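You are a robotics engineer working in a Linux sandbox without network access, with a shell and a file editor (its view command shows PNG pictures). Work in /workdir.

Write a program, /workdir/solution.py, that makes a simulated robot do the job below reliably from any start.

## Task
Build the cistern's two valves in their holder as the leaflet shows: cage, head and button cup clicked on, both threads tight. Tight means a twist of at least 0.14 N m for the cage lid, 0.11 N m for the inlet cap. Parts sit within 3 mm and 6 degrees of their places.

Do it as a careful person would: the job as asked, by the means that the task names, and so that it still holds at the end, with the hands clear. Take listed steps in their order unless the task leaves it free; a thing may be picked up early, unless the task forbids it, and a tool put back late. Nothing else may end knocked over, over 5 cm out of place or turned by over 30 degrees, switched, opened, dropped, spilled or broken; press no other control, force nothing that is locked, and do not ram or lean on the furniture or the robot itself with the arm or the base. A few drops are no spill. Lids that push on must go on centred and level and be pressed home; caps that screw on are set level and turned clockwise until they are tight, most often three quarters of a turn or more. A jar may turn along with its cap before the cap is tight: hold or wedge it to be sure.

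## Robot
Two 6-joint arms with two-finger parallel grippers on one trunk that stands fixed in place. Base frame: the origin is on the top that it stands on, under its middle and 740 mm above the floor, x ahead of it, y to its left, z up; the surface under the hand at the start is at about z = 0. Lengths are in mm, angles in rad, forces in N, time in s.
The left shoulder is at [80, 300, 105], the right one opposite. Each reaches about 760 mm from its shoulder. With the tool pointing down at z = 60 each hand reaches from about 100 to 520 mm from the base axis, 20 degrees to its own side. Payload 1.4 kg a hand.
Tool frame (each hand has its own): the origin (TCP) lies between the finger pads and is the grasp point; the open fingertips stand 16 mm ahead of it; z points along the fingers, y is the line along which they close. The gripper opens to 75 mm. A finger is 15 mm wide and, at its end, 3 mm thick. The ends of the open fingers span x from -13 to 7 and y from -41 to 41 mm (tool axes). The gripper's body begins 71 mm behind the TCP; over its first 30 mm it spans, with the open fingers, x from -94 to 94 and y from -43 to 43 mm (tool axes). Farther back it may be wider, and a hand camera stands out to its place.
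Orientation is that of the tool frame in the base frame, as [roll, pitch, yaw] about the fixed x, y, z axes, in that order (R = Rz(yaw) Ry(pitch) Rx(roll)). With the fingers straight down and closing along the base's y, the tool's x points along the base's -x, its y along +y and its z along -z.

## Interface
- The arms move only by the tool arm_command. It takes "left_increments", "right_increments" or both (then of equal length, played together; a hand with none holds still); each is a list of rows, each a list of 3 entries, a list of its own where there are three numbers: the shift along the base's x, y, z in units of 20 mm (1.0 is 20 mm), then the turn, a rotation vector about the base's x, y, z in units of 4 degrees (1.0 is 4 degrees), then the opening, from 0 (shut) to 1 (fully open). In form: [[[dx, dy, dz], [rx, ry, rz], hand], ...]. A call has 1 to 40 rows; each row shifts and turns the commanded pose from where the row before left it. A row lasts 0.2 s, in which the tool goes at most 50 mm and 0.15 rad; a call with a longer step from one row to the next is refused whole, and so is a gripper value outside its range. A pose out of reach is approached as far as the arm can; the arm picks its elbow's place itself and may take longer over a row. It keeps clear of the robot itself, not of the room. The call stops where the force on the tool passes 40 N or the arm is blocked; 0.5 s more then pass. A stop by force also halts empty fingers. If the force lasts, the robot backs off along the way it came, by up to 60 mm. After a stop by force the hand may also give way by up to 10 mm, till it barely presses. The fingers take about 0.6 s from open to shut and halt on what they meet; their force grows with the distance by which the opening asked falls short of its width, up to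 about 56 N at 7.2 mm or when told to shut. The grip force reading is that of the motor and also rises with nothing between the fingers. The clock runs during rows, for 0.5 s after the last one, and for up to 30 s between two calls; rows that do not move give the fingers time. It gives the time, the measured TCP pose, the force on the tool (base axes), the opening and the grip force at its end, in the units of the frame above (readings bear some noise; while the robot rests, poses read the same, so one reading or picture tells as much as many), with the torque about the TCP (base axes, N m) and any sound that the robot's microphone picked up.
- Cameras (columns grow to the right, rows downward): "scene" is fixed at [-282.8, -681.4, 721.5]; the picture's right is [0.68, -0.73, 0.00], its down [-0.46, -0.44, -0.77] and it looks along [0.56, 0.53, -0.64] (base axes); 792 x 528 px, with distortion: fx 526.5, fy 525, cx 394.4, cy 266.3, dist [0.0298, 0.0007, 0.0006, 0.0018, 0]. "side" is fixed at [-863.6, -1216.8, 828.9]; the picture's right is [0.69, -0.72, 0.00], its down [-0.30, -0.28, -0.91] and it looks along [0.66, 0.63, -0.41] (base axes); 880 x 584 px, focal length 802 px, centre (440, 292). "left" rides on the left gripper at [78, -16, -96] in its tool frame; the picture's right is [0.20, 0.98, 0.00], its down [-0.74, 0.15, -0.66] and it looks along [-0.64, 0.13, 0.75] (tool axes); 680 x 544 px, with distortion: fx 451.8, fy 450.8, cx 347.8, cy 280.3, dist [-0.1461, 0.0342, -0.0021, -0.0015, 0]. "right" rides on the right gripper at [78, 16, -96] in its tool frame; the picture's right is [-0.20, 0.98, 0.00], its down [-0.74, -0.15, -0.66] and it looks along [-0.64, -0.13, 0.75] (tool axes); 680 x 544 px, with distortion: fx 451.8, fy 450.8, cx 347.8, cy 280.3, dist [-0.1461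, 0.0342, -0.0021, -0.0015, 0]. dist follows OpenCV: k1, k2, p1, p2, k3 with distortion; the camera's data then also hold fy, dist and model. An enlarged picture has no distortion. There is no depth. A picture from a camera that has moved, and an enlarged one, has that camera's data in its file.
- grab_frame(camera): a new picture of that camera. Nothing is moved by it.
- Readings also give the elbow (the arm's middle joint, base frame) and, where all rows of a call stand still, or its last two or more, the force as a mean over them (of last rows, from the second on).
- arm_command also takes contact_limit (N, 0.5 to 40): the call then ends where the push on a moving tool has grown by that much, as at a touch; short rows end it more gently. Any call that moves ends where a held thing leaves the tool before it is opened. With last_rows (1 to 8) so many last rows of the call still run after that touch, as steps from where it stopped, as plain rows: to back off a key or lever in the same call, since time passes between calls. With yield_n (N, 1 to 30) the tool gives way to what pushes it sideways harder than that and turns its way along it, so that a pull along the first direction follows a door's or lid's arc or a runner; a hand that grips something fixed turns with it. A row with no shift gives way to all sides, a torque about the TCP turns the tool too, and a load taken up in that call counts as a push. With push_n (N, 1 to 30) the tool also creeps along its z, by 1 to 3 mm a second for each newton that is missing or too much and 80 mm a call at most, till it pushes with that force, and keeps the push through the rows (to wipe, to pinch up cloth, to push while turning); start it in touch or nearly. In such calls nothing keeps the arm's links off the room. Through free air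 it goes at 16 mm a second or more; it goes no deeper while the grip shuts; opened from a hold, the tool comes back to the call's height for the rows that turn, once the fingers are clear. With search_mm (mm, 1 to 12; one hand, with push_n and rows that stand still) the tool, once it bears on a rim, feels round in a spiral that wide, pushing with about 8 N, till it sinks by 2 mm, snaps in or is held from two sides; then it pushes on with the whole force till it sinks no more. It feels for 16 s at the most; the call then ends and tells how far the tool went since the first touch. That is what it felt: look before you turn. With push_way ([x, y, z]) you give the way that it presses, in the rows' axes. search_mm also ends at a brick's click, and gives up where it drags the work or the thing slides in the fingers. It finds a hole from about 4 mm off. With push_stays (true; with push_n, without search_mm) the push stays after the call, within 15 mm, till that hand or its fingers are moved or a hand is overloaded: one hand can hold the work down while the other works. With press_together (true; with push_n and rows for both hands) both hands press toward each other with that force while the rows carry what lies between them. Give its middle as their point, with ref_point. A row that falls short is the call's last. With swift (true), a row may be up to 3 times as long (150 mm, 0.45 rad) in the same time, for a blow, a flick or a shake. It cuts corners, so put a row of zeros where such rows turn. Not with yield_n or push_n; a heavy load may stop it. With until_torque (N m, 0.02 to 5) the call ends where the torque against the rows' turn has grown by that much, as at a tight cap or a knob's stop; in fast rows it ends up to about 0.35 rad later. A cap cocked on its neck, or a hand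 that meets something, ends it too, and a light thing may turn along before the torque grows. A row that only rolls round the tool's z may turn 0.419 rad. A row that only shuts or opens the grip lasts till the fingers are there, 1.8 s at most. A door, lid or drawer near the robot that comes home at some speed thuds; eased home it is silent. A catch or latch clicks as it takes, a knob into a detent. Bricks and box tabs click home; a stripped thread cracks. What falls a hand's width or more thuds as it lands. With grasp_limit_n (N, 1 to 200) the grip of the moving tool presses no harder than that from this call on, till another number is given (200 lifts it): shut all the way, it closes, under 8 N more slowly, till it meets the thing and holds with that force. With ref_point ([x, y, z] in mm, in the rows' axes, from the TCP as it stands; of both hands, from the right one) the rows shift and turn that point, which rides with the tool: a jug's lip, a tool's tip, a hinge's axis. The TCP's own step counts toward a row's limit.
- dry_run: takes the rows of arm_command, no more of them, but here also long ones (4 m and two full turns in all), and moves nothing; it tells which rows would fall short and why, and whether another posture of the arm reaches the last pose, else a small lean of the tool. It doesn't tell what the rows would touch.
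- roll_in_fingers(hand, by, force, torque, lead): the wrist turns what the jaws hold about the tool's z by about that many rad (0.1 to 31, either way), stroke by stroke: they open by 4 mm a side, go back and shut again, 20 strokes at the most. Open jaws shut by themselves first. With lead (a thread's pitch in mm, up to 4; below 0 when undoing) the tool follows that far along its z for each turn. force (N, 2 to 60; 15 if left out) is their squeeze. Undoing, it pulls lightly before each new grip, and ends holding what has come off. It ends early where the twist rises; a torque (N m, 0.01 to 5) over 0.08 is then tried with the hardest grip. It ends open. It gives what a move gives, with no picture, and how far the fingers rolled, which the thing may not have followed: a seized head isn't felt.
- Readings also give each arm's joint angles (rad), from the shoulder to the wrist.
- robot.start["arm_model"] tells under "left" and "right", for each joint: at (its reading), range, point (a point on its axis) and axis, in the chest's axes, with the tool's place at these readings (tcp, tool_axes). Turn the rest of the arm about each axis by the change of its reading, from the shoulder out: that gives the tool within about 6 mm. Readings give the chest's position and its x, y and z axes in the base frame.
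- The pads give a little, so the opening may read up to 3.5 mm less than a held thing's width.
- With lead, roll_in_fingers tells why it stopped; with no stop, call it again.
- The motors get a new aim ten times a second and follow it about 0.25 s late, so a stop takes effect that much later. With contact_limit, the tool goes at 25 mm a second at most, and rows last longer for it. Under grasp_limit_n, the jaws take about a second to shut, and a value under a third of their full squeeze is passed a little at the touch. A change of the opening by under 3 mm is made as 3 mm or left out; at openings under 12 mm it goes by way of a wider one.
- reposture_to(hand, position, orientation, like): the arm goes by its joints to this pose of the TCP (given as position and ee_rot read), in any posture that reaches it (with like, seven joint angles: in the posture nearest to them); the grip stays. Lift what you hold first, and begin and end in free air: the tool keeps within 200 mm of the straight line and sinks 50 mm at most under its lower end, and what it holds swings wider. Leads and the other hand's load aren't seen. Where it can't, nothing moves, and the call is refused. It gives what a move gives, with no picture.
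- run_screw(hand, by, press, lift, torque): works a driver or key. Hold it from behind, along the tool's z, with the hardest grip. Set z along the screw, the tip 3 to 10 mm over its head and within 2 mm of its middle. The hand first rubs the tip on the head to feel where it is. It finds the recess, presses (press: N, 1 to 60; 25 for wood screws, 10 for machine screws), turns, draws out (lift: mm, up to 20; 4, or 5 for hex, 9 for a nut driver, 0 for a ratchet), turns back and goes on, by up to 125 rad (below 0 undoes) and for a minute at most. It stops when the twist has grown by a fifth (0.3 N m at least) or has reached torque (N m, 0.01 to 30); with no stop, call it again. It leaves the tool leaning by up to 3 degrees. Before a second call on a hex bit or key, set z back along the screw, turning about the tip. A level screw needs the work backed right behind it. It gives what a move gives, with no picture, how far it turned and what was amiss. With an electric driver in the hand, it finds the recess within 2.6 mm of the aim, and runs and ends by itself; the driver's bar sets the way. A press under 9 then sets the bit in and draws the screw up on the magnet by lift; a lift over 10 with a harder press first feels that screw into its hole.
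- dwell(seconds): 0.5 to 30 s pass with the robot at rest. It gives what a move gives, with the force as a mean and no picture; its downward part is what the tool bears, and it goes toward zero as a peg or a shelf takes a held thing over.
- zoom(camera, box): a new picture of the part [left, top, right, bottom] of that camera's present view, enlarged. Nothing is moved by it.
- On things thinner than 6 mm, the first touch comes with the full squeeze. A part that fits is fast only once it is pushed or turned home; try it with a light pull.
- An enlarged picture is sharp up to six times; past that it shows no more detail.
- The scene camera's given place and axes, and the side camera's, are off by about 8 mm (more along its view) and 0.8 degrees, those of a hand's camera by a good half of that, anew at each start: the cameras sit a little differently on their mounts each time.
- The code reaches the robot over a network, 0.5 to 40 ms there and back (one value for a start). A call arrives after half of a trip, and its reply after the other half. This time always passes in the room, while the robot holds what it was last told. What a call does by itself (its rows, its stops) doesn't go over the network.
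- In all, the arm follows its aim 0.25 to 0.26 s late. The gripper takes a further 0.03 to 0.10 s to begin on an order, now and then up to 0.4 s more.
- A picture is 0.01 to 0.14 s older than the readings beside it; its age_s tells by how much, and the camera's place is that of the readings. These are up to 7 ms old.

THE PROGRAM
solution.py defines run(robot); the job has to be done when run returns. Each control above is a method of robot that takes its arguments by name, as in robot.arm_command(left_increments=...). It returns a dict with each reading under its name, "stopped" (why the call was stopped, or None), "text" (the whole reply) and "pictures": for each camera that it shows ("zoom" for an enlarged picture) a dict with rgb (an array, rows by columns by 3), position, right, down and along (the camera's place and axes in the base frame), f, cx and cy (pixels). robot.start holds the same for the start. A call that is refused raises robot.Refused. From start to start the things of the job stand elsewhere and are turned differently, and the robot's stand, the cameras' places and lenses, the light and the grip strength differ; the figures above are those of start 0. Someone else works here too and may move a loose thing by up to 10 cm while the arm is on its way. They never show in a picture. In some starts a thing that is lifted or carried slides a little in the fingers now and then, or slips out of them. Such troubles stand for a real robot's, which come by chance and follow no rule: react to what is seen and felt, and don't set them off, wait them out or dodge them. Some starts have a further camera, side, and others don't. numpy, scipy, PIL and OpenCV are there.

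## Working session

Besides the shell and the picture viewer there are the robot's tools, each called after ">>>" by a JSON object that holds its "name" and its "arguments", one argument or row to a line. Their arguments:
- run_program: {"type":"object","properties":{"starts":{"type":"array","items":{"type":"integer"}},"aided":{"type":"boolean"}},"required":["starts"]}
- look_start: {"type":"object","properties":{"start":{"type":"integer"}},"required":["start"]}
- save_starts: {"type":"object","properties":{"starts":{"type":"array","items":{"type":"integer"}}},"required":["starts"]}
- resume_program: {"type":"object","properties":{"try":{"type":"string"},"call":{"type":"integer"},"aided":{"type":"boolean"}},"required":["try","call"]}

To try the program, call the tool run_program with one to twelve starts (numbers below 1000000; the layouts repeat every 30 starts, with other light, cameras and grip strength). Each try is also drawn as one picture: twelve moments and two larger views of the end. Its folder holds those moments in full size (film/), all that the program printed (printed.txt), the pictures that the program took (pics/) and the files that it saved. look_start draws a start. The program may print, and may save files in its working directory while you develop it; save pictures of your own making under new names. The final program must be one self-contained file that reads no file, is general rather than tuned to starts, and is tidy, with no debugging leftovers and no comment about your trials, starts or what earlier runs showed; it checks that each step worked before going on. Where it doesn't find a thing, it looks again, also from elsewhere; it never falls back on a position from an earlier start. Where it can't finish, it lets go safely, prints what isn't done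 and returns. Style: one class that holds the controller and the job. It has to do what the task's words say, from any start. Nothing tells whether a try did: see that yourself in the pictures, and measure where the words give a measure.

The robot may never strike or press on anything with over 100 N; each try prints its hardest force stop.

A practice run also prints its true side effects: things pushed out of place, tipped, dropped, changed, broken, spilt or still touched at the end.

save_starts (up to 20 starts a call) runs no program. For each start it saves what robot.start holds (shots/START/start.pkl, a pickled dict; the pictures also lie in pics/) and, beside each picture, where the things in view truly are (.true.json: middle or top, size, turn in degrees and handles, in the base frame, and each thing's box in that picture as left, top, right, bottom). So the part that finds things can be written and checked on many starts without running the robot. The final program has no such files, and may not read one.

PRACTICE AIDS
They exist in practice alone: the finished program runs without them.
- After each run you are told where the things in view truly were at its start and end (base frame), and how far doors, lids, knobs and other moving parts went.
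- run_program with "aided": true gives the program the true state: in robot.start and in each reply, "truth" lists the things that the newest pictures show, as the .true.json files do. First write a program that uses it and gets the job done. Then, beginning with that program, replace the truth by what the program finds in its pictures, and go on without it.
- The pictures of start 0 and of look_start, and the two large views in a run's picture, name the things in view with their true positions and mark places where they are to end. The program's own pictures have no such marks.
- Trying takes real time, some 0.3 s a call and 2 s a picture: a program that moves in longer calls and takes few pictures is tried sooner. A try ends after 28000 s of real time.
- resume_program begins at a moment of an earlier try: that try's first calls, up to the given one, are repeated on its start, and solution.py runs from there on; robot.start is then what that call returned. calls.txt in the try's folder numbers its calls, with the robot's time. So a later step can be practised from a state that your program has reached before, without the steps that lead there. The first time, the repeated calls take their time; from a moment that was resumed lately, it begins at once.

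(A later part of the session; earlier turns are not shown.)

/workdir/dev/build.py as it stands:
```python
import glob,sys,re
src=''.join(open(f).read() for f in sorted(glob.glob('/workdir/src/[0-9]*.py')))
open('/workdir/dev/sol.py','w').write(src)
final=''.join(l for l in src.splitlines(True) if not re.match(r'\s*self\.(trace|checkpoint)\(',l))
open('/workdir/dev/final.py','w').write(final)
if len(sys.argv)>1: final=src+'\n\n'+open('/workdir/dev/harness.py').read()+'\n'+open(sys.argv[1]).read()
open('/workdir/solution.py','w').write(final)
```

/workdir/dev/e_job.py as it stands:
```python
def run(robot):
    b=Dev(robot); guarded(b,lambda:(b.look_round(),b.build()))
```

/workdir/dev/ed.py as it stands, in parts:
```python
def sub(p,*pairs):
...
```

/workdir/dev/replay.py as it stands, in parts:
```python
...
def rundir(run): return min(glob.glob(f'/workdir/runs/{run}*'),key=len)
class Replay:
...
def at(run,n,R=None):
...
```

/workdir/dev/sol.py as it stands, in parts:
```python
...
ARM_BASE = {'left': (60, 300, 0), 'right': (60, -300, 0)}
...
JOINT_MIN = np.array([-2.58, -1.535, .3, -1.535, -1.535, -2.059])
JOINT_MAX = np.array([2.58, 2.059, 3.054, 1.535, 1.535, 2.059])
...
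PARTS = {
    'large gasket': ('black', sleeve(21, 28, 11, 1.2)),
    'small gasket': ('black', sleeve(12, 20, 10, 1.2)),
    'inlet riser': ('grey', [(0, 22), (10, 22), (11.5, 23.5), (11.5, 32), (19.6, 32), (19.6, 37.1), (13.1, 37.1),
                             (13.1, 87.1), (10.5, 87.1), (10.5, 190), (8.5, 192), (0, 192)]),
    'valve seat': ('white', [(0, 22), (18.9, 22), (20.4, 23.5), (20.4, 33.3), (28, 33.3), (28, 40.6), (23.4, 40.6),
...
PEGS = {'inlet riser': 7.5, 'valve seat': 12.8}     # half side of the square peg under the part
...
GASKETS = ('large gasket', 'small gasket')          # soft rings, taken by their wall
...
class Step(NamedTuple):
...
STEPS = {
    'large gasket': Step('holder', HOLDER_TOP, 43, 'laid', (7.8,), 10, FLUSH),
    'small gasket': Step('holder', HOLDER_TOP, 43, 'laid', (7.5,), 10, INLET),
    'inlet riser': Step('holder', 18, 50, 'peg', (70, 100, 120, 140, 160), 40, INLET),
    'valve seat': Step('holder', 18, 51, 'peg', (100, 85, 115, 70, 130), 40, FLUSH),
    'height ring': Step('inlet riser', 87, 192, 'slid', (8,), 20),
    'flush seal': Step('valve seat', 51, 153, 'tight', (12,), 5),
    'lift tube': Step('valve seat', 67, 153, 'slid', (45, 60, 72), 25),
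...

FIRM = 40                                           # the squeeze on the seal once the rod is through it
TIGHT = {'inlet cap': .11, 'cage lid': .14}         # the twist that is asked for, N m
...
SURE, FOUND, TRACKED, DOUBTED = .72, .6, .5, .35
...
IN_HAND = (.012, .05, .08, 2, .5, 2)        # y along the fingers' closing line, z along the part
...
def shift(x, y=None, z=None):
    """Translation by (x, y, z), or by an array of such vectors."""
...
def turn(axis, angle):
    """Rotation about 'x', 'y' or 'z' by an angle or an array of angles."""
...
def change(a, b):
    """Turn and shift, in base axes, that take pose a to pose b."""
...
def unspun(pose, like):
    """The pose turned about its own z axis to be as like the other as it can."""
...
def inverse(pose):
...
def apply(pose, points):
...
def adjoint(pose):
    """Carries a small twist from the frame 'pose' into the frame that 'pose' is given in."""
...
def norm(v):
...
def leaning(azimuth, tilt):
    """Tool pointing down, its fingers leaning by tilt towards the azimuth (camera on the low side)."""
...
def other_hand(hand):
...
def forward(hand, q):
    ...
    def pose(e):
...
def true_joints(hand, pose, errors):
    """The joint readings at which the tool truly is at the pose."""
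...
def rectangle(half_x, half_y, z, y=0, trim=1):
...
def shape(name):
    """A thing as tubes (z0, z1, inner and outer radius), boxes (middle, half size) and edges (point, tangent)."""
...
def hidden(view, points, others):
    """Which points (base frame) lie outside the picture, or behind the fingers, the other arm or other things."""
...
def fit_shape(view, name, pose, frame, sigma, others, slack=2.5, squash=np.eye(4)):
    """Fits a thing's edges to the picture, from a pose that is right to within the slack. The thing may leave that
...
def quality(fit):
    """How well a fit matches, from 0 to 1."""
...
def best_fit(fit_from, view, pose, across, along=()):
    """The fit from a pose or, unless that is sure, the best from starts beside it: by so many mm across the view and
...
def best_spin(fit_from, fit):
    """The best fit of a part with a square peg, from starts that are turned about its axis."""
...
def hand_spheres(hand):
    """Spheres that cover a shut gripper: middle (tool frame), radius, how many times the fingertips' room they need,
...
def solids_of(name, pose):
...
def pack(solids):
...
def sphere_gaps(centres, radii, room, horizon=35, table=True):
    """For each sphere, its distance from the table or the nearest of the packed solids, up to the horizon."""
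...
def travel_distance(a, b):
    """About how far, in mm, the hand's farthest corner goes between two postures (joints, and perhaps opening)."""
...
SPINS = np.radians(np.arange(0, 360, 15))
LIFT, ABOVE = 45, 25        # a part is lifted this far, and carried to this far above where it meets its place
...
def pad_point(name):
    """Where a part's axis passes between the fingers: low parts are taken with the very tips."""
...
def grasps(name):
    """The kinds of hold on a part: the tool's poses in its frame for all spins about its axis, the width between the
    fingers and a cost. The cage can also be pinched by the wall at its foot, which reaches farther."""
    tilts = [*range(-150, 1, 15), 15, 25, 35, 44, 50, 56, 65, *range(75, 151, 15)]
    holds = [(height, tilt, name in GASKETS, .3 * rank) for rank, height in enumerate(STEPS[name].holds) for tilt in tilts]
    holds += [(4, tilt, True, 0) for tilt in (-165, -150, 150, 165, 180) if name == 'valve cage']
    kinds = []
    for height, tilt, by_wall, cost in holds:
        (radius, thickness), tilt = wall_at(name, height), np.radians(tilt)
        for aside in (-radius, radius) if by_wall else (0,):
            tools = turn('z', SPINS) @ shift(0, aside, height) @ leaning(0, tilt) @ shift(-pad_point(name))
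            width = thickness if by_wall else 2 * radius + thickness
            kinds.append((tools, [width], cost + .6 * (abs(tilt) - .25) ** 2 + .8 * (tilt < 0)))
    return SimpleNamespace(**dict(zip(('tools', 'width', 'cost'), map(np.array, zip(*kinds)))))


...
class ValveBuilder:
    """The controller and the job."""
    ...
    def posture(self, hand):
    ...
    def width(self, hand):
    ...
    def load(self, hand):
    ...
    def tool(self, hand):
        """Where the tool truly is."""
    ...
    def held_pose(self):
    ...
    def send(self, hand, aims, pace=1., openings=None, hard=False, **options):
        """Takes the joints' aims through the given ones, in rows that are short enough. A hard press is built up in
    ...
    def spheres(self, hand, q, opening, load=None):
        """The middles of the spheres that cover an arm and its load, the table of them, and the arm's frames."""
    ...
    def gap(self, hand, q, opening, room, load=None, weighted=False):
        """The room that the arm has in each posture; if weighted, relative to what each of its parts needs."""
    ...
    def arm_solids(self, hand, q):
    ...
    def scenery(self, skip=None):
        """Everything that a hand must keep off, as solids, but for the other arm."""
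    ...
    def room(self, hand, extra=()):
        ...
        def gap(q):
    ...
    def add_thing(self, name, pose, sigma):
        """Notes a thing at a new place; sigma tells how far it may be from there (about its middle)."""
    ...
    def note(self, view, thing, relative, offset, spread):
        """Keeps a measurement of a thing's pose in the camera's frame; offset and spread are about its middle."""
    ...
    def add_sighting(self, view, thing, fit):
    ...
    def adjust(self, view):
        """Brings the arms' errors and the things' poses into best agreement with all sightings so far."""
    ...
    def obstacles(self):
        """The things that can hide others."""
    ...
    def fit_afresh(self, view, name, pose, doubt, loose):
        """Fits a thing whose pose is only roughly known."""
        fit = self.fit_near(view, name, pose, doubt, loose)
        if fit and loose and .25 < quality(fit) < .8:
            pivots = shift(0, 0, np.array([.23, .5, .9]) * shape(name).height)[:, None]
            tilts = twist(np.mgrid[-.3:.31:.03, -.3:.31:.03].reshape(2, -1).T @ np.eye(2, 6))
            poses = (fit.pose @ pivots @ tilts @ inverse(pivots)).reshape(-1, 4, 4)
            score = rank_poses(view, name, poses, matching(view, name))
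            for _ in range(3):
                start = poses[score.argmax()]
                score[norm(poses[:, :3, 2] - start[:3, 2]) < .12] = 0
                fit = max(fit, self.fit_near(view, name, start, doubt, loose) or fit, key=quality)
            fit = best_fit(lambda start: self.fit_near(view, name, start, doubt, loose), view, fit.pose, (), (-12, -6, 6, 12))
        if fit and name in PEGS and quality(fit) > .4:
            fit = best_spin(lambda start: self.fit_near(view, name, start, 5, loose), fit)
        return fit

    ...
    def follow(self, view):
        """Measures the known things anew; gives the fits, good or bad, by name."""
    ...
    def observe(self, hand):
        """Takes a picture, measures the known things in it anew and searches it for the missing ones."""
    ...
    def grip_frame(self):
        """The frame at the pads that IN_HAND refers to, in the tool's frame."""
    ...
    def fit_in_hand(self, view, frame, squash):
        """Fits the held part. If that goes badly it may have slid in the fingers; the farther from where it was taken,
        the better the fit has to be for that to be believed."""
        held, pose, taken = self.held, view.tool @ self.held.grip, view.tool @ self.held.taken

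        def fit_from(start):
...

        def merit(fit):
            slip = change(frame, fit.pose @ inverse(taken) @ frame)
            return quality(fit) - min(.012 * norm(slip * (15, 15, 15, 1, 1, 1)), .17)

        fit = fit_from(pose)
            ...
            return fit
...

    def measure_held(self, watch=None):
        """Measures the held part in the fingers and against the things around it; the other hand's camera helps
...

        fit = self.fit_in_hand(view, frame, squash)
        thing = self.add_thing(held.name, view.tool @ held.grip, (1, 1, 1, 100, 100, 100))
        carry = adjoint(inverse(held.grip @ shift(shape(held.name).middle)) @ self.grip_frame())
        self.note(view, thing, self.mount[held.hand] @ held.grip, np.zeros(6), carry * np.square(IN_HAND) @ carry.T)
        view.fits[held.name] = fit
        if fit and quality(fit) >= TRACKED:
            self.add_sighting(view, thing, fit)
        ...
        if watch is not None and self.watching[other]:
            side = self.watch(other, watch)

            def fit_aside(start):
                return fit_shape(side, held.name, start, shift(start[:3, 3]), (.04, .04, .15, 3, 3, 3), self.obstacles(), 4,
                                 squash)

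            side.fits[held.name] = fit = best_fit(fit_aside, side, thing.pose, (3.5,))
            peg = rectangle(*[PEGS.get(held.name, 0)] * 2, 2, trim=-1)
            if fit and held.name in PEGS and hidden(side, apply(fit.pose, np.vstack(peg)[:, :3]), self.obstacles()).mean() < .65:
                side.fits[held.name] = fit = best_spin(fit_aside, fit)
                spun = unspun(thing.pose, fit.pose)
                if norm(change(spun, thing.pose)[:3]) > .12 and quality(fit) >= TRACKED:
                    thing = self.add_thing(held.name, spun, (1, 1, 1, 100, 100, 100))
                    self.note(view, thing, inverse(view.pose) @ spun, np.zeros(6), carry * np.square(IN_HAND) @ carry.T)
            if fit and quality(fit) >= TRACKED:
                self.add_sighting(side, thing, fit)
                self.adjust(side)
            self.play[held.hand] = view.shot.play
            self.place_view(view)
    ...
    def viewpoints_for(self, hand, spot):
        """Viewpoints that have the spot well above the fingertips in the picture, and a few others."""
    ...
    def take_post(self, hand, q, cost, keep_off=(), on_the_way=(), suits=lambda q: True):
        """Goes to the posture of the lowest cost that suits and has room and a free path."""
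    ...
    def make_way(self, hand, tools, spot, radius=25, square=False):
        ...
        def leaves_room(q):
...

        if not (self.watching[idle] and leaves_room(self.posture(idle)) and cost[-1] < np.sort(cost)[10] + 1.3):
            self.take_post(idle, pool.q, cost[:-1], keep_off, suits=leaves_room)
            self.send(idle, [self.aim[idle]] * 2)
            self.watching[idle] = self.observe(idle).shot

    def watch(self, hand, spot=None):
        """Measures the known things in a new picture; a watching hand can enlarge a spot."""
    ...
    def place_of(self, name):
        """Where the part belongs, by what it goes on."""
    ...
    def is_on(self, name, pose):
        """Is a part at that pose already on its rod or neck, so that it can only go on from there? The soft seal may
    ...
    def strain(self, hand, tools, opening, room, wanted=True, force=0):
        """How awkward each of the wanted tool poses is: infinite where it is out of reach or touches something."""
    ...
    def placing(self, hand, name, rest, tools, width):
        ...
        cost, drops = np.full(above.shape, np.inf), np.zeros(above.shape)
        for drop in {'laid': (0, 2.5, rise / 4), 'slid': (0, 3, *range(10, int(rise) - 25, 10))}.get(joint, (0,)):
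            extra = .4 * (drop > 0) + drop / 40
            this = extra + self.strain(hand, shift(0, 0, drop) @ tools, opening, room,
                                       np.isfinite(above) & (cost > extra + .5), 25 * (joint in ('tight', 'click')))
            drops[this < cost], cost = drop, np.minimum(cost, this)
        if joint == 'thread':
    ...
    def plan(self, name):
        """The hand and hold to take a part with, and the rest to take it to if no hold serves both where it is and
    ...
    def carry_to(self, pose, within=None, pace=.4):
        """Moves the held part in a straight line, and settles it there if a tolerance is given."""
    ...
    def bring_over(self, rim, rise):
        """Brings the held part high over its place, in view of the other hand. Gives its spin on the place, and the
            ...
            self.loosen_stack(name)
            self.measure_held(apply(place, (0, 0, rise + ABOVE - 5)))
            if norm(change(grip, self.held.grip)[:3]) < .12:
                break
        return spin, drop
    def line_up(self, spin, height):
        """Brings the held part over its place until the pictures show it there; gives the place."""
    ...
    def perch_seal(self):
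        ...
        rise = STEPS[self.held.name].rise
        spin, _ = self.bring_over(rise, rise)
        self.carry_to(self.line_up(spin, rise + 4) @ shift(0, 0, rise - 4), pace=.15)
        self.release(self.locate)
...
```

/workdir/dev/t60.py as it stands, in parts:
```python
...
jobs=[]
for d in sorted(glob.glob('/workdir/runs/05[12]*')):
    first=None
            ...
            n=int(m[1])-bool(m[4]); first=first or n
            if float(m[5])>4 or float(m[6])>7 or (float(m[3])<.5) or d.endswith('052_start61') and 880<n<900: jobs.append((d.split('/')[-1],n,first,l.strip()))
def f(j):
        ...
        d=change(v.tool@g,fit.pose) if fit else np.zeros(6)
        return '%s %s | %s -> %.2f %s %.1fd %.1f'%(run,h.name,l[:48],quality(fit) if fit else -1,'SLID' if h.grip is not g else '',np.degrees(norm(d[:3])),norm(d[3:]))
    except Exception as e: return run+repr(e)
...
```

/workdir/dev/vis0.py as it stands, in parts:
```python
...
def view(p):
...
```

```bash
cd /workdir/dev; export OMP_NUM_THREADS=1; python - <<'EOF'
from ed import *
sub('5', "        held, pose, taken = self.held, view.tool @ self.held.grip, view.tool @ self.held.taken\n", "        held, pose = self.held, view.tool @ self.held.grip\n        taken = unspun(view.tool @ held.taken, pose)\n",
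"slip = change(frame, fit.pose @ inverse(taken) @ frame)", "slip = change(frame, unspun(fit.pose, taken) @ inverse(taken) @ frame)")
EOF
python build.py e_job.py; grep -A8 "plan flush seal" ../runs/053_start12/out.txt | head -14; grep -B2 -A1 "no free place" ../runs/053_start63/out.txt ../runs/052_start60/out.txt ../runs/051*/out.txt | cut -c9-150 | head -40; ls ../runs/053_start12/st | sort -n | tr '\n' ' ' | cut -c1-500
```

```text
102 plan flush seal cost 2.9 right h12 t44 open 43 rest None
111 gripped 16.20 18.60 5.50
113  held r 0.84 dg 0.4d 0.8 
113 SETBACK flush seal it cannot be set down with this hold
116  held r 0.86 dg 0.4d 0.0 
116 SETBACK flush seal it cannot be set down with this hold
119  held r 0.87 dg 0.0d 0.1 
124  held r 0.84 dg 0.1d 0.1 
129 plan flush seal cost 3.1 right h12 t44 open 43 rest None
142 gripped 16.20 18.60 5.40
144  held r 0.79 dg 0.4d 0.9 
147  held r 0.86 lz 0.82 dg 0.3d 0.1 off 0.6d 0.2 -1.4 124.7
152  held r 0.85 lz 0.78 dg 0.2d 0.3 off 0.2d 0.6 -1.0 105.3
155  held r 0.84 lz 0.79 dg 0.2d 0.2 off 0.3d 0.6 -1.1 105.3
053_start63/out.txt-106 DRY left hand would fall short: row 9 (row 9: the arm would meet the other arm; short by 17.0 mm and 0.0 rad; no c
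053_start63/out.txt-106 plan flush seal cost 6.5 left h12 t35 open 43 rest (array([290.,   0.]), array([0., 0., 1.]))
053_start63/out.txt:106 SETBACK flush seal there is no free place to look from
053_start63/out.txt-107 plan flush seal cost 6.3 left h12 t44 open 43 rest (array([510.,  80.]), array([0., 0., 1.]))

052_start60/out.txt-834 DRY right hand would fall short: (row 7: the arm would meet the other arm; short by 45.0 mm and 0.017 rad; no clea
052_start60/out.txt-834 plan button cup cost 1.0 right h19 t44 open 74 rest None
052_start60/out.txt:834 SETBACK button cup there is no free place to look from
052_start60/out.txt-835 DRY right hand would fall short: (row 6: the arm would meet the other arm; short by 29.0 mm and 0.0 rad; no clear 
052_start60/out.txt-836 DRY right hand would fall short: (row 7: the arm would meet the other arm; short by 45.0 mm and 0.017 rad; no clea
052_start60/out.txt-836 plan button cup cost 1.2 right h19 t44 open 74 rest None
052_start60/out.txt:836 SETBACK button cup there is no free place to look from
052_start60/out.txt-837 DRY right hand would fall short: (row 6: the arm would meet the other arm; short by 29.0 mm and 0.0 rad; no clear 
052_start60/out.txt-838 DRY right hand would fall short: (row 7: the arm would meet the other arm; short by 41.0 mm and 0.017 rad; no clea
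052_start60/out.txt-838 plan button cup cost 1.3 right h19 t50 open 74 rest None
052_start60/out.txt:838 SETBACK button cup there is no free place to look from
052_start60/out.txt-839 DRY right hand would fall short: (row 6: the arm would meet the other arm; short by 10.0 mm and 0.0 rad; no clear 
052_start60/out.txt-839 plan button cup cost 1.3 right h19 t44 open 74 rest None
052_start60/out.txt:839 SETBACK button cup there is no free place to look from
052_start60/out.txt-840 DRY right hand would fall short: (row 6: the arm would meet the other arm; short by 10.0 mm and 0.0 rad; no clear 
052_start60/out.txt-840 plan button cup cost 1.3 right h19 t44 open 74 rest None
052_start60/out.txt:840 SETBACK button cup there is no free place to look from
052_start60/out.txt-841 DRY right hand would fall short: (row 7: the arm would meet the other arm; short by 57.0 mm and 0.052 rad; no clea

051_start11/out.txt-552 DRY left hand would fall short: (row 4: the arm would meet the other arm; short by 22.0 mm and 0.105 rad; no clear
051_start11/out.txt-552 plan inlet diaphragm cost 4.1 left h21 t45 open 36 rest (array([470., 120.]), array([0., 0., 1.]))
051_start11/out.txt:552 SETBACK inlet diaphragm there is no free place to look from
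051_start11/out.txt-553 DRY left hand would fall short: (row 4: the arm would meet the other arm; short by 21.0 mm and 0.105 rad; no clear
051_start11/out.txt-554 DRY left hand would fall short: (row 4: the arm would meet the other arm; short by 22.0 mm and 0.105 rad; no clear
051_start11/out.txt-554 plan inlet diaphragm cost 4.3 left h21 t45 open 36 rest (array([490., 100.]), array([0., 0., 1.]))
051_start11/out.txt:554 SETBACK inlet diaphragm there is no free place to look from
051_start11/out.txt-555 DRY left hand would fall short: (row 4: the arm would meet the other arm; short by 21.0 mm and 0.105 rad; no clear
0.pkl 2.pkl 5.pkl 7.pkl 9.pkl 11.pkl 13.pkl 15.pkl 17.pkl 19.pkl 21.pkl 23.pkl 25.pkl 27.pkl 30.pkl 32.pkl 34.pkl 38.pkl 40.pkl 41.pkl 43.pkl 44.pkl 50.pkl 51.pkl 54.pkl 56.pkl 58.pkl 64.pkl 66.pkl 67.pkl 71.pkl 72.pkl 76.pkl 77.pkl 80.pkl 81.pkl 84.pkl 85.pkl 87.pkl 88.pkl 100.pkl 101.pkl 104.pkl 106.pkl 108.pkl 112.pkl 115.pkl 118.pkl 121.pkl 123.pkl 128.pkl 131.pkl 133.pkl 135.pkl 143.pkl 145.pkl 146.pkl 150.pkl 151.pkl 153.pkl 154.pkl 158.pkl 159.pkl 163.pkl 164.pkl 167.pkl 169.pkl 172.pkl 1
```

```bash
cd /workdir/dev; export OMP_NUM_THREADS=1; cat > t61.py <<'EOF'
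from t41 import *
def st(run,n):
    ns=[int(f.split('/')[-1][:-4]) for f in glob.glob(rundir(run)+'/st/*.pkl')]; m=max(k for k in ns if k<=n)
    b=ValveBuilder.__new__(ValveBuilder); b.__dict__.update(pickle.load(open(rundir(run)+'/ck_survey.pkl','rb'))); b.__dict__.update(pickle.load(open(rundir(run)+f'/st/{m}.pkl','rb'))); b.trace=print; b.too_near_itself=lambda *a:False
    return b
if __name__=='__main__':
  for run,tag,name in (('052_start60','cage_lid','button cup'),('051_start11','valve_cage','inlet diaphragm'),('053_start63','valve_seat','flush seal')):
    b=load(run,tag); b.too_near_itself=lambda *a:False; b.trace=print
    p=b.plan(name); hand=p.hand; idle=other_hand(hand); pose=b.known[name].pose
    step=STEPS[name]; place=b.place_of(name)@shift(0,0,step.rise) if p.rest is None else p.rest
    outward=np.arctan2(*(place[:2,3]-ARM_BASE[hand][:2])[::-1]); later=shift(place[:3,3]+(0,0,30))@leaning(outward,.7)
    print(run,hand,'part',pose[:3,3].round(),'place',place[:3,3].round(),'tool',b.tool(hand)[:3,3].round())
    pool=b.viewpoints_for(idle,place[:3,3]); q=pool.q[::10]
    for lab,sol in [('now',b.arm_solids(hand,b.posture(hand)))]+[(l,b.arm_solids(hand,true_joints(hand,t,b.errors[hand]))) for l,t in (('later',later),('standoff',p.standoff),('hold',pose@p.hold))]:
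        g=b.gap(idle,q,np.full(len(q),4),pack(b.scenery()+sol)); print('  ',lab,len(q),(g>22).sum(),(g>8).sum(),g.max().round())
  b=st('053_start12',115); name='flush seal'; h=b.held
  print(h.grip.round(2)); place=b.place_of(name); tools=place@turn('z',SPINS)@inverse(h.grip); room=pack(b.scenery(name))
  for z,f in ((127,0),(98,0),(0,0),(0,25)): print(z,f,b.strain(h.hand,shift(0,0,z)@tools,29.6,room,True,f).round(1))
EOF
python t61.py
```

```text
052_start60 right part [183. 283.   0.] place [ 381. -115.  196.] tool [ 366. -159.  227.]
   now 91 52 62 35.0
   later 91 46 59 35.0
   standoff 91 2 10 30.0
   hold 91 5 11 33.0
051_start11 left part [ 183. -325.    0.] place [470. 120.   0.] tool [362. 123. 319.]
   now 177 103 133 35.0
   later 177 78 106 35.0
   standoff 177 7 15 34.0
   hold 177 5 12 34.0
053_start63 left part [ 156. -252.   -0.] place [290.   0.   0.] tool [ 346. -119.  165.]
   now 163 19 30 35.0
   later 163 47 73 35.0
   standoff 163 3 3 33.0
   hold 163 2 5 33.0
[[-0.72 -0.01 -0.7   9.41]
 [-0.    1.   -0.01 -0.13]
 [ 0.7  -0.   -0.72 17.21]
 [ 0.    0.    0.    1.  ]]
127 0 [0.  0.  0.  0.  0.1 0.3 2.  inf inf inf inf inf inf inf inf inf inf inf inf inf inf inf 0.4 0.1]
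98 0 [0.  0.  0.  0.  0.  0.1 0.9 inf inf inf inf inf inf inf inf inf inf inf inf inf inf 1.3 0.2 0.1]
0 0 [inf inf inf inf inf inf inf inf inf inf inf inf inf inf inf inf inf inf inf inf inf inf inf inf]
0 25 [inf inf inf inf inf inf inf inf inf inf inf inf inf inf inf inf inf inf inf inf inf inf inf inf]
```

```bash
cd /workdir/dev; export OMP_NUM_THREADS=1; python - <<'EOF'
from ed import *
sub('6', """        for drop in {'laid': (0, 2.5, rise / 4), 'slid': (0, 3, *range(10, int(rise) - 25, 10))}.get(joint, (0,)):
            extra = .4 * (drop > 0) + drop / 40
            this = extra + self.strain(hand, shift(0, 0, drop) @ tools, opening, room,
                                       np.isfinite(above) & (cost > extra + .5), 25 * (joint in ('tight', 'click')))
""", """        heights = {'laid': (0, 2.5, rise / 4), 'slid': (0, 3, *range(10, int(rise) - 25, 10))}.get(joint, (0,))
        force = 25 * (joint in ('tight', 'click'))
        if joint == 'tight' and not self.is_on(name, self.held_pose() if self.held else self.known[name].pose):
            heights, force = (rise - PERCH,), 0
        for drop in heights:
            extra = .4 + drop / 40 if drop > heights[0] else 0
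            this = extra + self.strain(hand, shift(0, 0, drop) @ tools, opening, room,
                                       np.isfinite(above) & (cost > extra + .5), force)
""")
sub('7', """        spin, _ = self.bring_over(rise, rise)
        self.carry_to(self.line_up(spin, rise + 4) @ shift(0, 0, rise - 4), pace=.15)""", """        spin, drop = self.bring_over(rise, rise)
        self.carry_to(self.line_up(spin, rise + 4) @ shift(0, 0, drop), pace=.15)""")
sub('1', "FIRM = 40 ", "PERCH = 4                                           # the seal is first set this far down on its rod\nFIRM = 40 ")
EOF
python build.py e_job.py; cat > t62.py <<'EOF'
from t61 import *
for run,tag,name in (('052_start60','cage_lid','button cup'),('051_start11','valve_cage','inlet diaphragm'),('053_start63','valve_seat','flush seal')):
    b=load(run,tag); b.too_near_itself=lambda *a:False; b.trace=print
    p=b.plan(name); hand=p.hand; idle=other_hand(hand); pose=b.known[name].pose
    step=STEPS[name]; place=b.place_of(name)@shift(0,0,step.rise) if p.rest is None else p.rest
    outward=np.arctan2(*(place[:2,3]-ARM_BASE[hand][:2])[::-1]); later=shift(place[:3,3]+(0,0,30))@leaning(outward,.7)
    postures=true_joints(hand,np.array([later,p.standoff,pose@p.hold]),b.errors[hand])
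    keep=[s for q in postures for s in b.arm_solids(hand,q)]
    mid,tab,_=b.spheres(hand,postures,np.full(3,b.width(hand)))
    print(run,hand,p.cost,postures[-1])
    for lab,q in (('view',b.viewpoints[idle].q),('rand',b.rng.uniform(JOINT_MIN+.15,JOINT_MAX-.15,(6000,6)))):
        t=time.time(); g=b.gap(idle,q,np.full(len(q),4),b.room(idle,keep)); ok=q[g>22]; t=time.time()-t
        lr=np.array([sphere_gaps(mid,tab[:,3],pack(b.arm_solids(idle,x)),table=False).min() for x in ok[:300]])
        print('  ',lab,len(q),len(ok),(lr>12).sum(),np.sort(lr)[-3:],'%.1fs'%t, ok[lr.argmax()] if len(ok) else '')
EOF
python t62.py
```

```text
052_start60 right 1.0035345438206056 [ 1.38  0.79  1.23  0.28 -0.01  0.06]
   view 2078 46 0 [4.06 9.5  9.71] 0.6s [ 1.74  0.53  0.78  0.52  0.09 -1.8 ]
   rand 6000 165 18 [18.54 18.73 19.04] 1.4s [ 2.39  0.03  1.22 -1.26  0.72  0.37]
051_start11 left 4.019252300808499 [-1.38  0.89  1.09  0.3  -0.04 -0.06]
   view 2131 115 0 [ 9.97 10.6  10.87] 0.5s [-1.79  0.9   0.88  0.31  0.1   1.35]
   rand 6000 168 24 [17.61 18.04 19.81] 1.2s [-2.02  0.89  0.74 -0.49 -1.17  0.48]
053_start63 left 1.284217167240055 [-1.32  0.69  1.42  0.27  0.36  0.32]
   view 2154 734 45 [35. 35. 35.] 0.4s [-1.79  0.87  1.05  1.36 -1.13  0.18]
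   rand 6000 792 73 [35. 35. 35.] 1.3s [-1.84  0.84  0.47 -1.32  0.34  1.04]
```

```bash
cd /workdir/dev; export OMP_NUM_THREADS=1; python - <<'EOF'
from ed import *
sub('5', """        if not (self.watching[idle] and leaves_room(self.posture(idle)) and cost[-1] < np.sort(cost)[10] + 1.3):
            self.take_post(idle, pool.q, cost[:-1], keep_off, suits=leaves_room)
            self.send(idle, [self.aim[idle]] * 2)
            self.watching[idle] = self.observe(idle).shot
""", """        if self.watching[idle] and leaves_room(self.posture(idle)) and cost[-1] < np.sort(cost)[10] + 1.3:
            return
        try:
            self.take_post(idle, pool.q, cost[:-1], keep_off, suits=leaves_room)
        except Setback:             # if it cannot watch, it must at least be out of the way
            q = self.rng.uniform(JOINT_MIN + .15, JOINT_MAX - .15, (12000, 6))
            q = q[(forward(idle, q)[:, :3, 3] > (-100, -800, 200)).all(1)]
            return self.take_post(idle, q, travel_distance(q, self.posture(idle)), keep_off, suits=leaves_room)
        self.send(idle, [self.aim[idle]] * 2)
        self.watching[idle] = self.observe(idle).shot
""")
EOF
python build.py e_job.py; sed -n '/plan inlet riser/,/CHECKPOINT inlet riser/p' ../runs/052_start69/out.txt | grep -v lower | cut -c1-130 | head -50;  sed -n '/plan inlet head/,/CHECKPOINT inlet head/p' ../runs/052_start69/out.txt | grep -v lower | cut -c1-130 | head -30; python mv.py 052_start69 92 108
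```

```text
85 plan inlet riser cost 1.4 left h97 t75 open 45 rest None
98 gripped 20.10 21.00 39.10
100  held l 0.39 dg 0.0d 0.0 
106  held l 0.41 rz -1.00 dg 0.0d 0.0 off 1.1d -2.9 0.2 51.2
114  held l 0.36 rz -1.00 dg 0.0d 0.0 off 0.3d -1.9 -0.0 34.8
119  held l 0.41 rz -1.00 dg 0.0d 0.0 off 0.2d -1.1 -0.2 36.7
122  held l 0.39 rz -1.00 dg 0.0d 0.0 off 0.2d -1.1 -0.2 36.5
130  held l 0.43 rz -1.00 dg 0.0d 0.0 off 0.5d 0.3 -1.4 32.8
138  held l 0.43 rz -1.00 dg 0.0d 0.0 off 0.7d 0.3 -1.8 31.8
146  held l 0.44 rz -1.00 dg 0.0d 0.0 off 0.6d 0.1 -1.8 32.1
153 TEXT stopped in row 3 (left hand): the arm was blocked; the commanded pose is now the measured one
175 TEXT stopped in row 3 (left hand): the arm was blocked; the commanded pose is now the measured one
200 TEXT stopped in row 3 (left hand): the arm was blocked; the commanded pose is now the measured one
218  held l 0.35 rz 0.27 dg 0.0d 0.0 off 2.1d -5.0 4.5 46.1
226  held l 0.37 rz 0.56 dg 2.0d 5.5 off 1.7d -1.0 -2.9 34.7
234  held l 0.73 rz 0.76 dg 7.9d 7.6 off 0.6d -0.2 0.2 26.1
242  held l 0.77 rz 0.77 dg 0.7d 1.4 off 0.4d 0.2 0.4 36.5
248  held l 0.76 rz 0.75 dg 0.4d 0.5 off 0.3d -0.4 -0.4 29.0
254   press 4.50 -3.15 [-0.8  3.4  4. ]
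256 TEXT stopped in row 1 (left hand): the arm was blocked; the commanded pose is now the measured one
259 down -0.61 0.00
263 check 0.80 0.76
263   off deg[-1.6  1.5  0. ] mm[-2.9 -2.6  2.9]
263 SETBACK inlet riser it is not right down
263 plan inlet riser cost 1.4 left h97 t75 open 45 rest None
272 gripped 20.10 21.00 40.40
274  held l 0.57 dg 1.0d 2.1 
277  held l 0.61 rz 0.75 dg 2.8d 1.2 off 0.8d -2.8 0.7 46.4
285  held l 0.61 rz 0.74 dg 0.8d 1.0 off 0.2d -0.4 -0.4 36.3
289  held l 0.62 rz 0.76 dg 1.8d 0.3 off 0.3d -1.4 -0.3 28.0
297  held l 0.62 rz 0.78 dg 0.1d 0.2 off 0.1d -1.4 -1.1 25.6
300  held l 0.64 rz 0.78 dg 0.1d 0.2 off 0.2d -1.2 -0.5 27.2
308   press 5.52 -3.64 [-1.   2.2  4.1]
309 TEXT stopped in row 3 (left hand): the arm was blocked; the commanded pose is now the measured one
312 down -0.65 0.00
316 check 0.76 0.78
316   off deg[-1.5  1.5  0. ] mm[-3.  -2.5  2.9]
316 SETBACK inlet riser it is not right down
316 plan inlet riser cost 1.6 right h67 t65 open 50 rest None
328 gripped 24.80 26.20 39.70
330  held r 0.35 dg 0.0d 0.0 
333  held r 0.34 lz 0.48 dg 0.0d 0.0 off 0.5d -2.3 2.1 57.3
341  held r 0.37 lz 0.50 dg 0.0d 0.0 off 0.2d -0.3 0.3 34.6
349  held r 0.37 lz 0.46 dg 0.0d 0.0 off 1.4d 2.1 1.9 32.9
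357  held r 0.37 lz 0.48 dg 0.0d 0.0 off 1.7d 2.9 3.0 32.6
365  held r 0.34 lz 0.47 dg 0.0d 0.0 off 1.8d 3.3 3.4 32.7
419  held r 0.33 lz 0.50 dg 10.0d 6.5 off 3.4d -3.8 3.7 39.1
422  held r 0.67 lz 0.82 dg 2.6d 9.4 off 1.8d -5.3 -1.0 40.9
430  held r 0.68 lz 0.79 dg 0.5d 0.2 off 0.7d -3.2 -0.1 34.5
435  held r 0.66 lz 0.81 dg 1.2d 0.2 off 0.3d -1.6 0.2 36.7
732 plan inlet head cost 6.7 right h34 t-45 open 60 rest None
740 gripped 40.50 36.00 50.20
742 forget inlet head False
742 SETBACK inlet head the fingers missed it
746 plan inlet head cost 6.9 right h34 t-45 open 60 rest None
756 gripped 40.50 36.00 50.20
758 forget inlet head False
758 SETBACK inlet head the fingers missed it
761 DRY right hand would fall short: (row 5: the arm would meet the other arm; short by 5.0 mm and 0.209 rad; no clear
762 plan inlet head cost 7.3 right h34 t-45 open 60 rest None
773 gripped 40.50 36.00 50.40
775 forget inlet head False
775 SETBACK inlet head the fingers missed it
778 DRY right hand would fall short: (row 4: the arm would meet the other arm; short by 3.0 mm and 0.087 rad; another 
779 plan inlet head cost 7.2 right h34 t-45 open 60 rest None
790 gripped 40.50 36.00 49.50
792 forget inlet head False
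792 SETBACK inlet head the fingers missed it
795 plan inlet head cost 3.5 left h23 t35 open 66 rest (array([150., -20.]), array([0., 0., 1.]))
804 gripped 40.50 42.00 50.00
806  held l 0.79 dg 0.7d 0.9 
811  held l 0.83 dg 0.1d 0.3 
818 DRY right hand would fall short: row 9 (row 9: the arm would meet the other arm; short by 10.0 mm and 0.0 rad; no 
818 plan inlet head cost 1.1 right h23 t44 open 66 rest None
829 gripped 40.80 42.00 50.20
831  held r 0.68 dg 0.6d 0.8 
834  held r 0.57 lz 0.85 dg 0.6d 0.7 off 0.4d -0.8 4.7 42.6
839  held r 0.58 lz 0.84 dg 0.2d 0.1 off 0.0d -0.9 -0.2 22.3
849   press 12.20 2.75 [ 1.8 -0.6 12.5]
850   press 16.20 0.62 [ 0.1  0.9 13. ]
5
```

View /workdir/pics/m1.png

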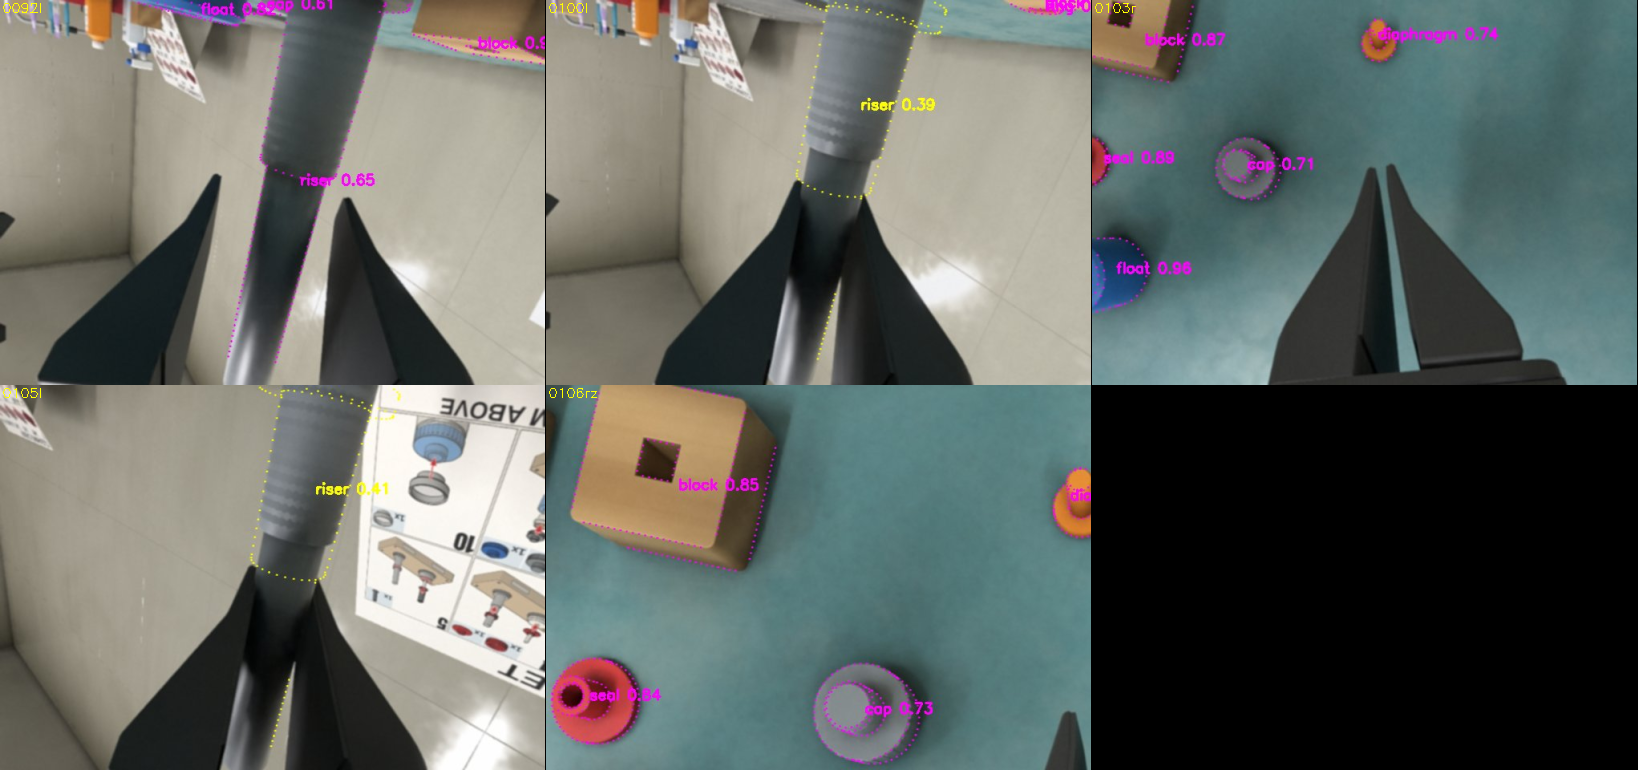

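```bash
cd /workdir/dev; export OMP_NUM_THREADS=1; python - <<'EOF'
from ed import *
sub('3', """    kinds = []
    for height, tilt, by_wall, cost in holds:""", """    kinds, own, hand = [], pack(solids_of(name, np.eye(4))), hand_spheres('left')
    for height, tilt, by_wall, cost in holds:""",
"""            kinds.append((tools, [width], cost + .6 * (abs(tilt) - .25) ** 2 + .8 * (tilt < 0)))
""", """            shut = apply(shift(0, 0, -.7) @ tools[0], hand[:, :3] + hand[:, 5:] * (0, width + 5, 0))
            if by_wall or sphere_gaps(shut, hand[:, 3], own, table=False).min() > 0:     # else they meet a wider part
                kinds.append((tools, [width], cost + .6 * (abs(tilt) - .25) ** 2 + .8 * (tilt < 0)))
""")
EOF
python build.py e_job.py; cat > t63.py <<'EOF'
from t61 import *
for n in PARTS:
    k=grasps(n); t=k.tools[:,0]; h=apply(t,pad_point(n))[:,2].round(1); a=np.degrees(np.arctan2(-t[:,2,0],-t[:,2,2])).round().astype(int)
    if n not in GASKETS: print(n,' | '.join('%g: %d..%d (%d)'%(x,a[h==x].min(),a[h==x].max(),(h==x).sum()) for x in np.unique(h)))
R=Replay('052_start69')
for n in (100,105,330,332):
    b,v=at('052_start69',n,R); v.fits=b.follow(v); fr=v.tool@b.grip_frame(); p=v.tool@b.held.grip
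    o=[]
    for z in (-21,-14,-7,0,7,14):
        f=fit_shape(v,b.held.name,p@shift(0,0,z),fr,IN_HAND,b.obstacles()); o.append('%.2f(r%.2f c%.2f f%.2f z%.0f)'%(quality(f),f.rim,f.creases,f.filled,(inverse(p)@f.pose)[2,3]))
    print(n,*o)
b=st('052_start69',100); spot=apply(b.place_of('inlet riser'),(0,0,25)); print(spot)
pool=b.viewpoints_for('right',spot); x,y,z=apply(inverse(pool.cameras),spot).T; ok=(abs(x/z)<.45)&(abs(y/z+.3)<.15)&(z>0); print(len(x),ok.sum(),np.sort(z[ok])[:5])
g=b.gap('right',pool.q[ok],np.full(ok.sum(),4),b.room('right')); print(np.sort(g)[::-1][:20])
EOF
python t63.py
```

```text
inlet riser 70: -105..150 (11) | 100: -120..150 (16) | 120: -120..120 (17) | 140: -105..120 (19) | 160: -105..120 (19)
valve seat 70: -75..120 (13) | 85: -90..135 (18) | 100: -105..150 (21) | 115: -105..120 (19) | 130: -105..120 (19)
height ring 8: -150..150 (24)
flush seal 12: -15..90 (11)
lift tube 45: -105..150 (21) | 60: -120..150 (22) | 72: -120..150 (22)
inlet float 28: -150..150 (24) | 38: -150..150 (24)
flush float 20: -150..150 (24) | 28: -150..150 (24)
inlet head 23: -150..150 (24) | 33.5: -15..120 (13)
valve cage 4: -180..165 (10) | 60: -135..150 (21) | 75: -120..150 (22) | 90: -105..150 (21)
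inlet diaphragm 21: -75..135 (18)
inlet cap 8: -150..150 (24) | 22.5: -15..90 (11)
cage lid 8: -150..150 (24) | 22.5: 0..90 (10)
button cup 19: -150..150 (24)
full flush ring 11: -150..150 (24) | 19: -150..150 (24)
half flush stud 16: -150..150 (24) | 28: -150..150 (24)
100 0.62(r0.79 c0.62 f0.96 z-21) 0.47(r0.83 c0.10 f0.96 z-13) 0.45(r0.74 c0.18 f0.91 z-8) 0.39(r0.61 c0.32 f0.75 z0) 0.37(r0.54 c0.26 f0.92 z7) 0.32(r0.43 c0.32 f0.90 z13)
105 0.43(r0.78 c0.07 f0.93 z-21) 0.47(r0.81 c0.16 f0.92 z-15) 0.43(r0.66 c0.24 f0.87 z-7) 0.41(r0.53 c0.42 f0.79 z-0) 0.32(r0.46 c0.26 f0.77 z7) 0.29(r0.43 c0.24 f0.83 z14)
330 0.36(r0.70 c0.26 f0.54 z-21) 0.38(r0.66 c0.36 f0.60 z-14) 0.42(r0.70 c0.35 f0.75 z-7) 0.35(r0.55 c0.34 f0.76 z-0) 0.26(r0.46 c0.16 f0.80 z7) 0.23(r0.40 c0.17 f0.77 z13)
332 0.41(r0.71 c0.30 f0.69 z-22) 0.38(r0.65 c0.32 f0.72 z-14) 0.40(r0.69 c0.31 f0.73 z-7) 0.34(r0.56 c0.30 f0.75 z0) 0.25(r0.51 c0.15 f0.62 z7) 0.22(r0.41 c0.09 f0.83 z13)
[ 388.03 -288.89   42.88]
1770 1307 [196.64 199.61 207.09 208.7  210.06]
[24.96 21.4  21.05 19.61 17.11 15.04 14.95 14.11 13.   12.87 12.83 12.09 11.66 10.93 10.74 10.34 10.3  10.02  8.61  8.34]
```

```bash
cd /workdir/dev; export OMP_NUM_THREADS=1; python - <<'EOF'
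from ed import *
sub('1', "'tight', (12,), 5)", "'tight', (12, 14), 5)")
sub('6', "force = 25 * (joint in ('tight', 'click'))", "force = {'tight': 25, 'click': 25, 'peg': 12}.get(joint, 0)")
sub('7', """        for _ in range(3):
            (place, drop), grip""", """        for again in range(3):
            (place, drop), grip""",
"""            self.measure_held(apply(place, (0, 0, rise + ABOVE - 5)))
            if norm(change(grip, self.held.grip)[:3]) < .12:
""", """            part = self.measure_held(apply(place, (0, 0, rise + ABOVE - 5)))
            if norm(change(grip, self.held.grip)[:3]) < .12 and (part.hits > 1 or again):
""")
sub('5', """            return quality(fit) - min(.012 * norm(slip * (15, 15, 15, 1, 1, 1)), .17)
""", """            return quality(fit) - min(norm(slip * (15, 15, 15, 1, 1, 1)) * (.012 if mirrors else .006), .17)
""", "        taken = unspun(view.tool @ held.taken, pose)\n", "        taken, mirrors = unspun(view.tool @ held.taken, pose), shape(held.name).colour == 'chrome'\n",
'''            side = self.watch(other, watch)

            def fit_aside(start):
                return fit_shape(side, held.name, start, shift(start[:3, 3]), (.04, .04, .15, 3, 3, 3), self.obstacles(), 4,
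                                 squash)

            side.fits[held.name] = fit = best_fit(fit_aside, side, thing.pose, (3.5,))
            peg = rectangle(*[PEGS.get(held.name, 0)] * 2, 2, trim=-1)
            if fit and held.name in PEGS and hidden(side, apply(fit.pose, np.vstack(peg)[:, :3]), self.obstacles()).mean() < .65:
                side.fits[held.name] = fit = best_spin(fit_aside, fit)
                spun = unspun(thing.pose, fit.pose)
                if norm(change(spun, thing.pose)[:3]) > .12 and quality(fit) >= TRACKED:
                    thing = self.add_thing(held.name, spun, (1, 1, 1, 100, 100, 100))
                    self.note(view, thing, inverse(view.pose) @ spun, np.zeros(6), carry * np.square(IN_HAND) @ carry.T)
            if fit and quality(fit) >= TRACKED:
                self.add_sighting(side, thing, fit)
                self.adjust(side)
''', '''            side = self.watch(other, watch)
            side.fits[held.name] = fit = self.fit_from_aside(side, thing.pose, squash)
            if fit and quality(fit) >= TRACKED:
                slid = (inverse(thing.pose) @ fit.pose)[2, 3]
                if abs(slid) > 5 or held.name in PEGS and abs(change(thing.pose, fit.pose)[:3] @ fit.pose[:3, 2]) > .12:
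                    pose = unspun(thing.pose, fit.pose) @ shift(0, 0, slid * (abs(slid) > 5))
                    thing, held.taken = self.note_held(view, pose), inverse(view.tool) @ pose
                self.add_sighting(side, thing, fit)
                self.adjust(side)
''',
'''        thing = self.add_thing(held.name, view.tool @ held.grip, (1, 1, 1, 100, 100, 100))
        carry = adjoint(inverse(held.grip @ shift(shape(held.name).middle)) @ self.grip_frame())
        self.note(view, thing, self.mount[held.hand] @ held.grip, np.zeros(6), carry * np.square(IN_HAND) @ carry.T)
        view.fits[held.name] = fit
''', '''        thing = self.note_held(view, view.tool @ held.grip)
''', "        fit = self.fit_in_hand(view, frame, squash)\n", "        view.fits[held.name] = fit = self.fit_in_hand(view, frame, squash)\n",
"    def measure_held(self, watch=None):", '''    def fit_from_aside(self, view, pose, squash):
        """Fits the held part in the other hand's picture, which shows best if it has slid along its axis, and how its
        peg is turned."""
        name = self.held.name

        def fit_from(start):
            return fit_shape(view, name, start, shift(start[:3, 3]), (.04, .04, .15, 3, 3, 3), self.obstacles(), 4, squash)

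        fit = best_fit(fit_from, view, pose, (3.5,))
        if fit and quality(fit) < FOUND + .05:
            slid = best_fit(fit_from, view, pose, (), np.arange(-24.5, 25, 7))
            fit = slid if quality(slid) > max(FOUND, quality(fit) + .12) else fit
        peg = np.vstack(rectangle(*[PEGS.get(name, 0)] * 2, 2, trim=-1))[:, :3]
        if fit and name in PEGS and hidden(view, apply(fit.pose, peg), self.obstacles()).mean() < .65:
            return best_spin(fit_from, fit)
        return fit

    def note_held(self, view, pose):
        """Notes the held part at a pose, with the play that it has in the fingers."""
        thing = self.add_thing(self.held.name, pose, (1, 1, 1, 100, 100, 100))
        carry = adjoint(inverse(pose @ shift(shape(thing.name).middle)) @ view.tool @ self.grip_frame())
        self.note(view, thing, inverse(view.pose) @ pose, np.zeros(6), carry * np.square(IN_HAND) @ carry.T)
        return thing

    def measure_held(self, watch=None):''',
"fit = slid if quality(slid) >", "fit = slid if slid and quality(slid) >")
EOF
python build.py e_job.py; cat > t64.py <<'EOF'
from replay import *
from multiprocessing import Pool
jobs=[]
for d in sorted(glob.glob('/workdir/runs/05[12]*')):
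    for l in open(d+'/out.txt'):
        m=re.match(r'(\d+) +held (\w) ([-\d.]+) \wz ([-\d.]+) dg ([\d.]+)d ([\d.]+)',l)
        if m and 0<float(m[4])<.65 and not (d.endswith('052_start61') and int(m[1])>900): jobs.append((d.split('/')[-1],int(m[1]),l.strip()))
def f(j):
    run,n,l=j
    try:
        b,v=at(run,n); v.fits=b.follow(v); h=b.held; p=b.held_pose()
        fit=b.fit_from_aside(v,p,np.eye(4)); d=(inverse(p)@fit.pose)[:3,3]
        return '%s %s | %s -> %.2f %s'%(run,h.name,l[:34],quality(fit),d.round(1)) if abs(d[2])>4 else None
    except Exception as e: return run+repr(e)
print(len(jobs))
with Pool(8) as p: print('\n'.join(filter(None,p.map(f,jobs))))
EOF
time python t64.py
```

```text
132
052_start65 cage lid | 741  held l 0.62 rz 0.50 dg 10.7d  -> 0.46 [-0.3  1.8  5. ]
052_start69 inlet riser | 226  held l 0.37 rz 0.56 dg 2.0d 5 -> 0.74 [ 2.6 -1.8 -9.4]
052_start69 inlet riser | 333  held r 0.34 lz 0.48 dg 0.0d 0 -> 0.77 [ -0.5   2.7 -11.5]
052_start69 inlet riser | 341  held r 0.37 lz 0.50 dg 0.0d 0 -> 0.81 [ -2.    1.6 -11.3]
052_start69 inlet riser | 349  held r 0.37 lz 0.46 dg 0.0d 0 -> 0.80 [ -4.1   0.4 -11. ]
052_start69 inlet riser | 419  held r 0.33 lz 0.50 dg 10.0d  -> 0.81 [  2.9   4.6 -10.6]
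052_start78 half flush stud | 814  held l 0.69 rz 0.47 dg 7.8d 6 -> 0.45 [-1.6 -2.  -5.5]
real	0m55.357s
user	1m45.062s
sys	0m2.339s
```

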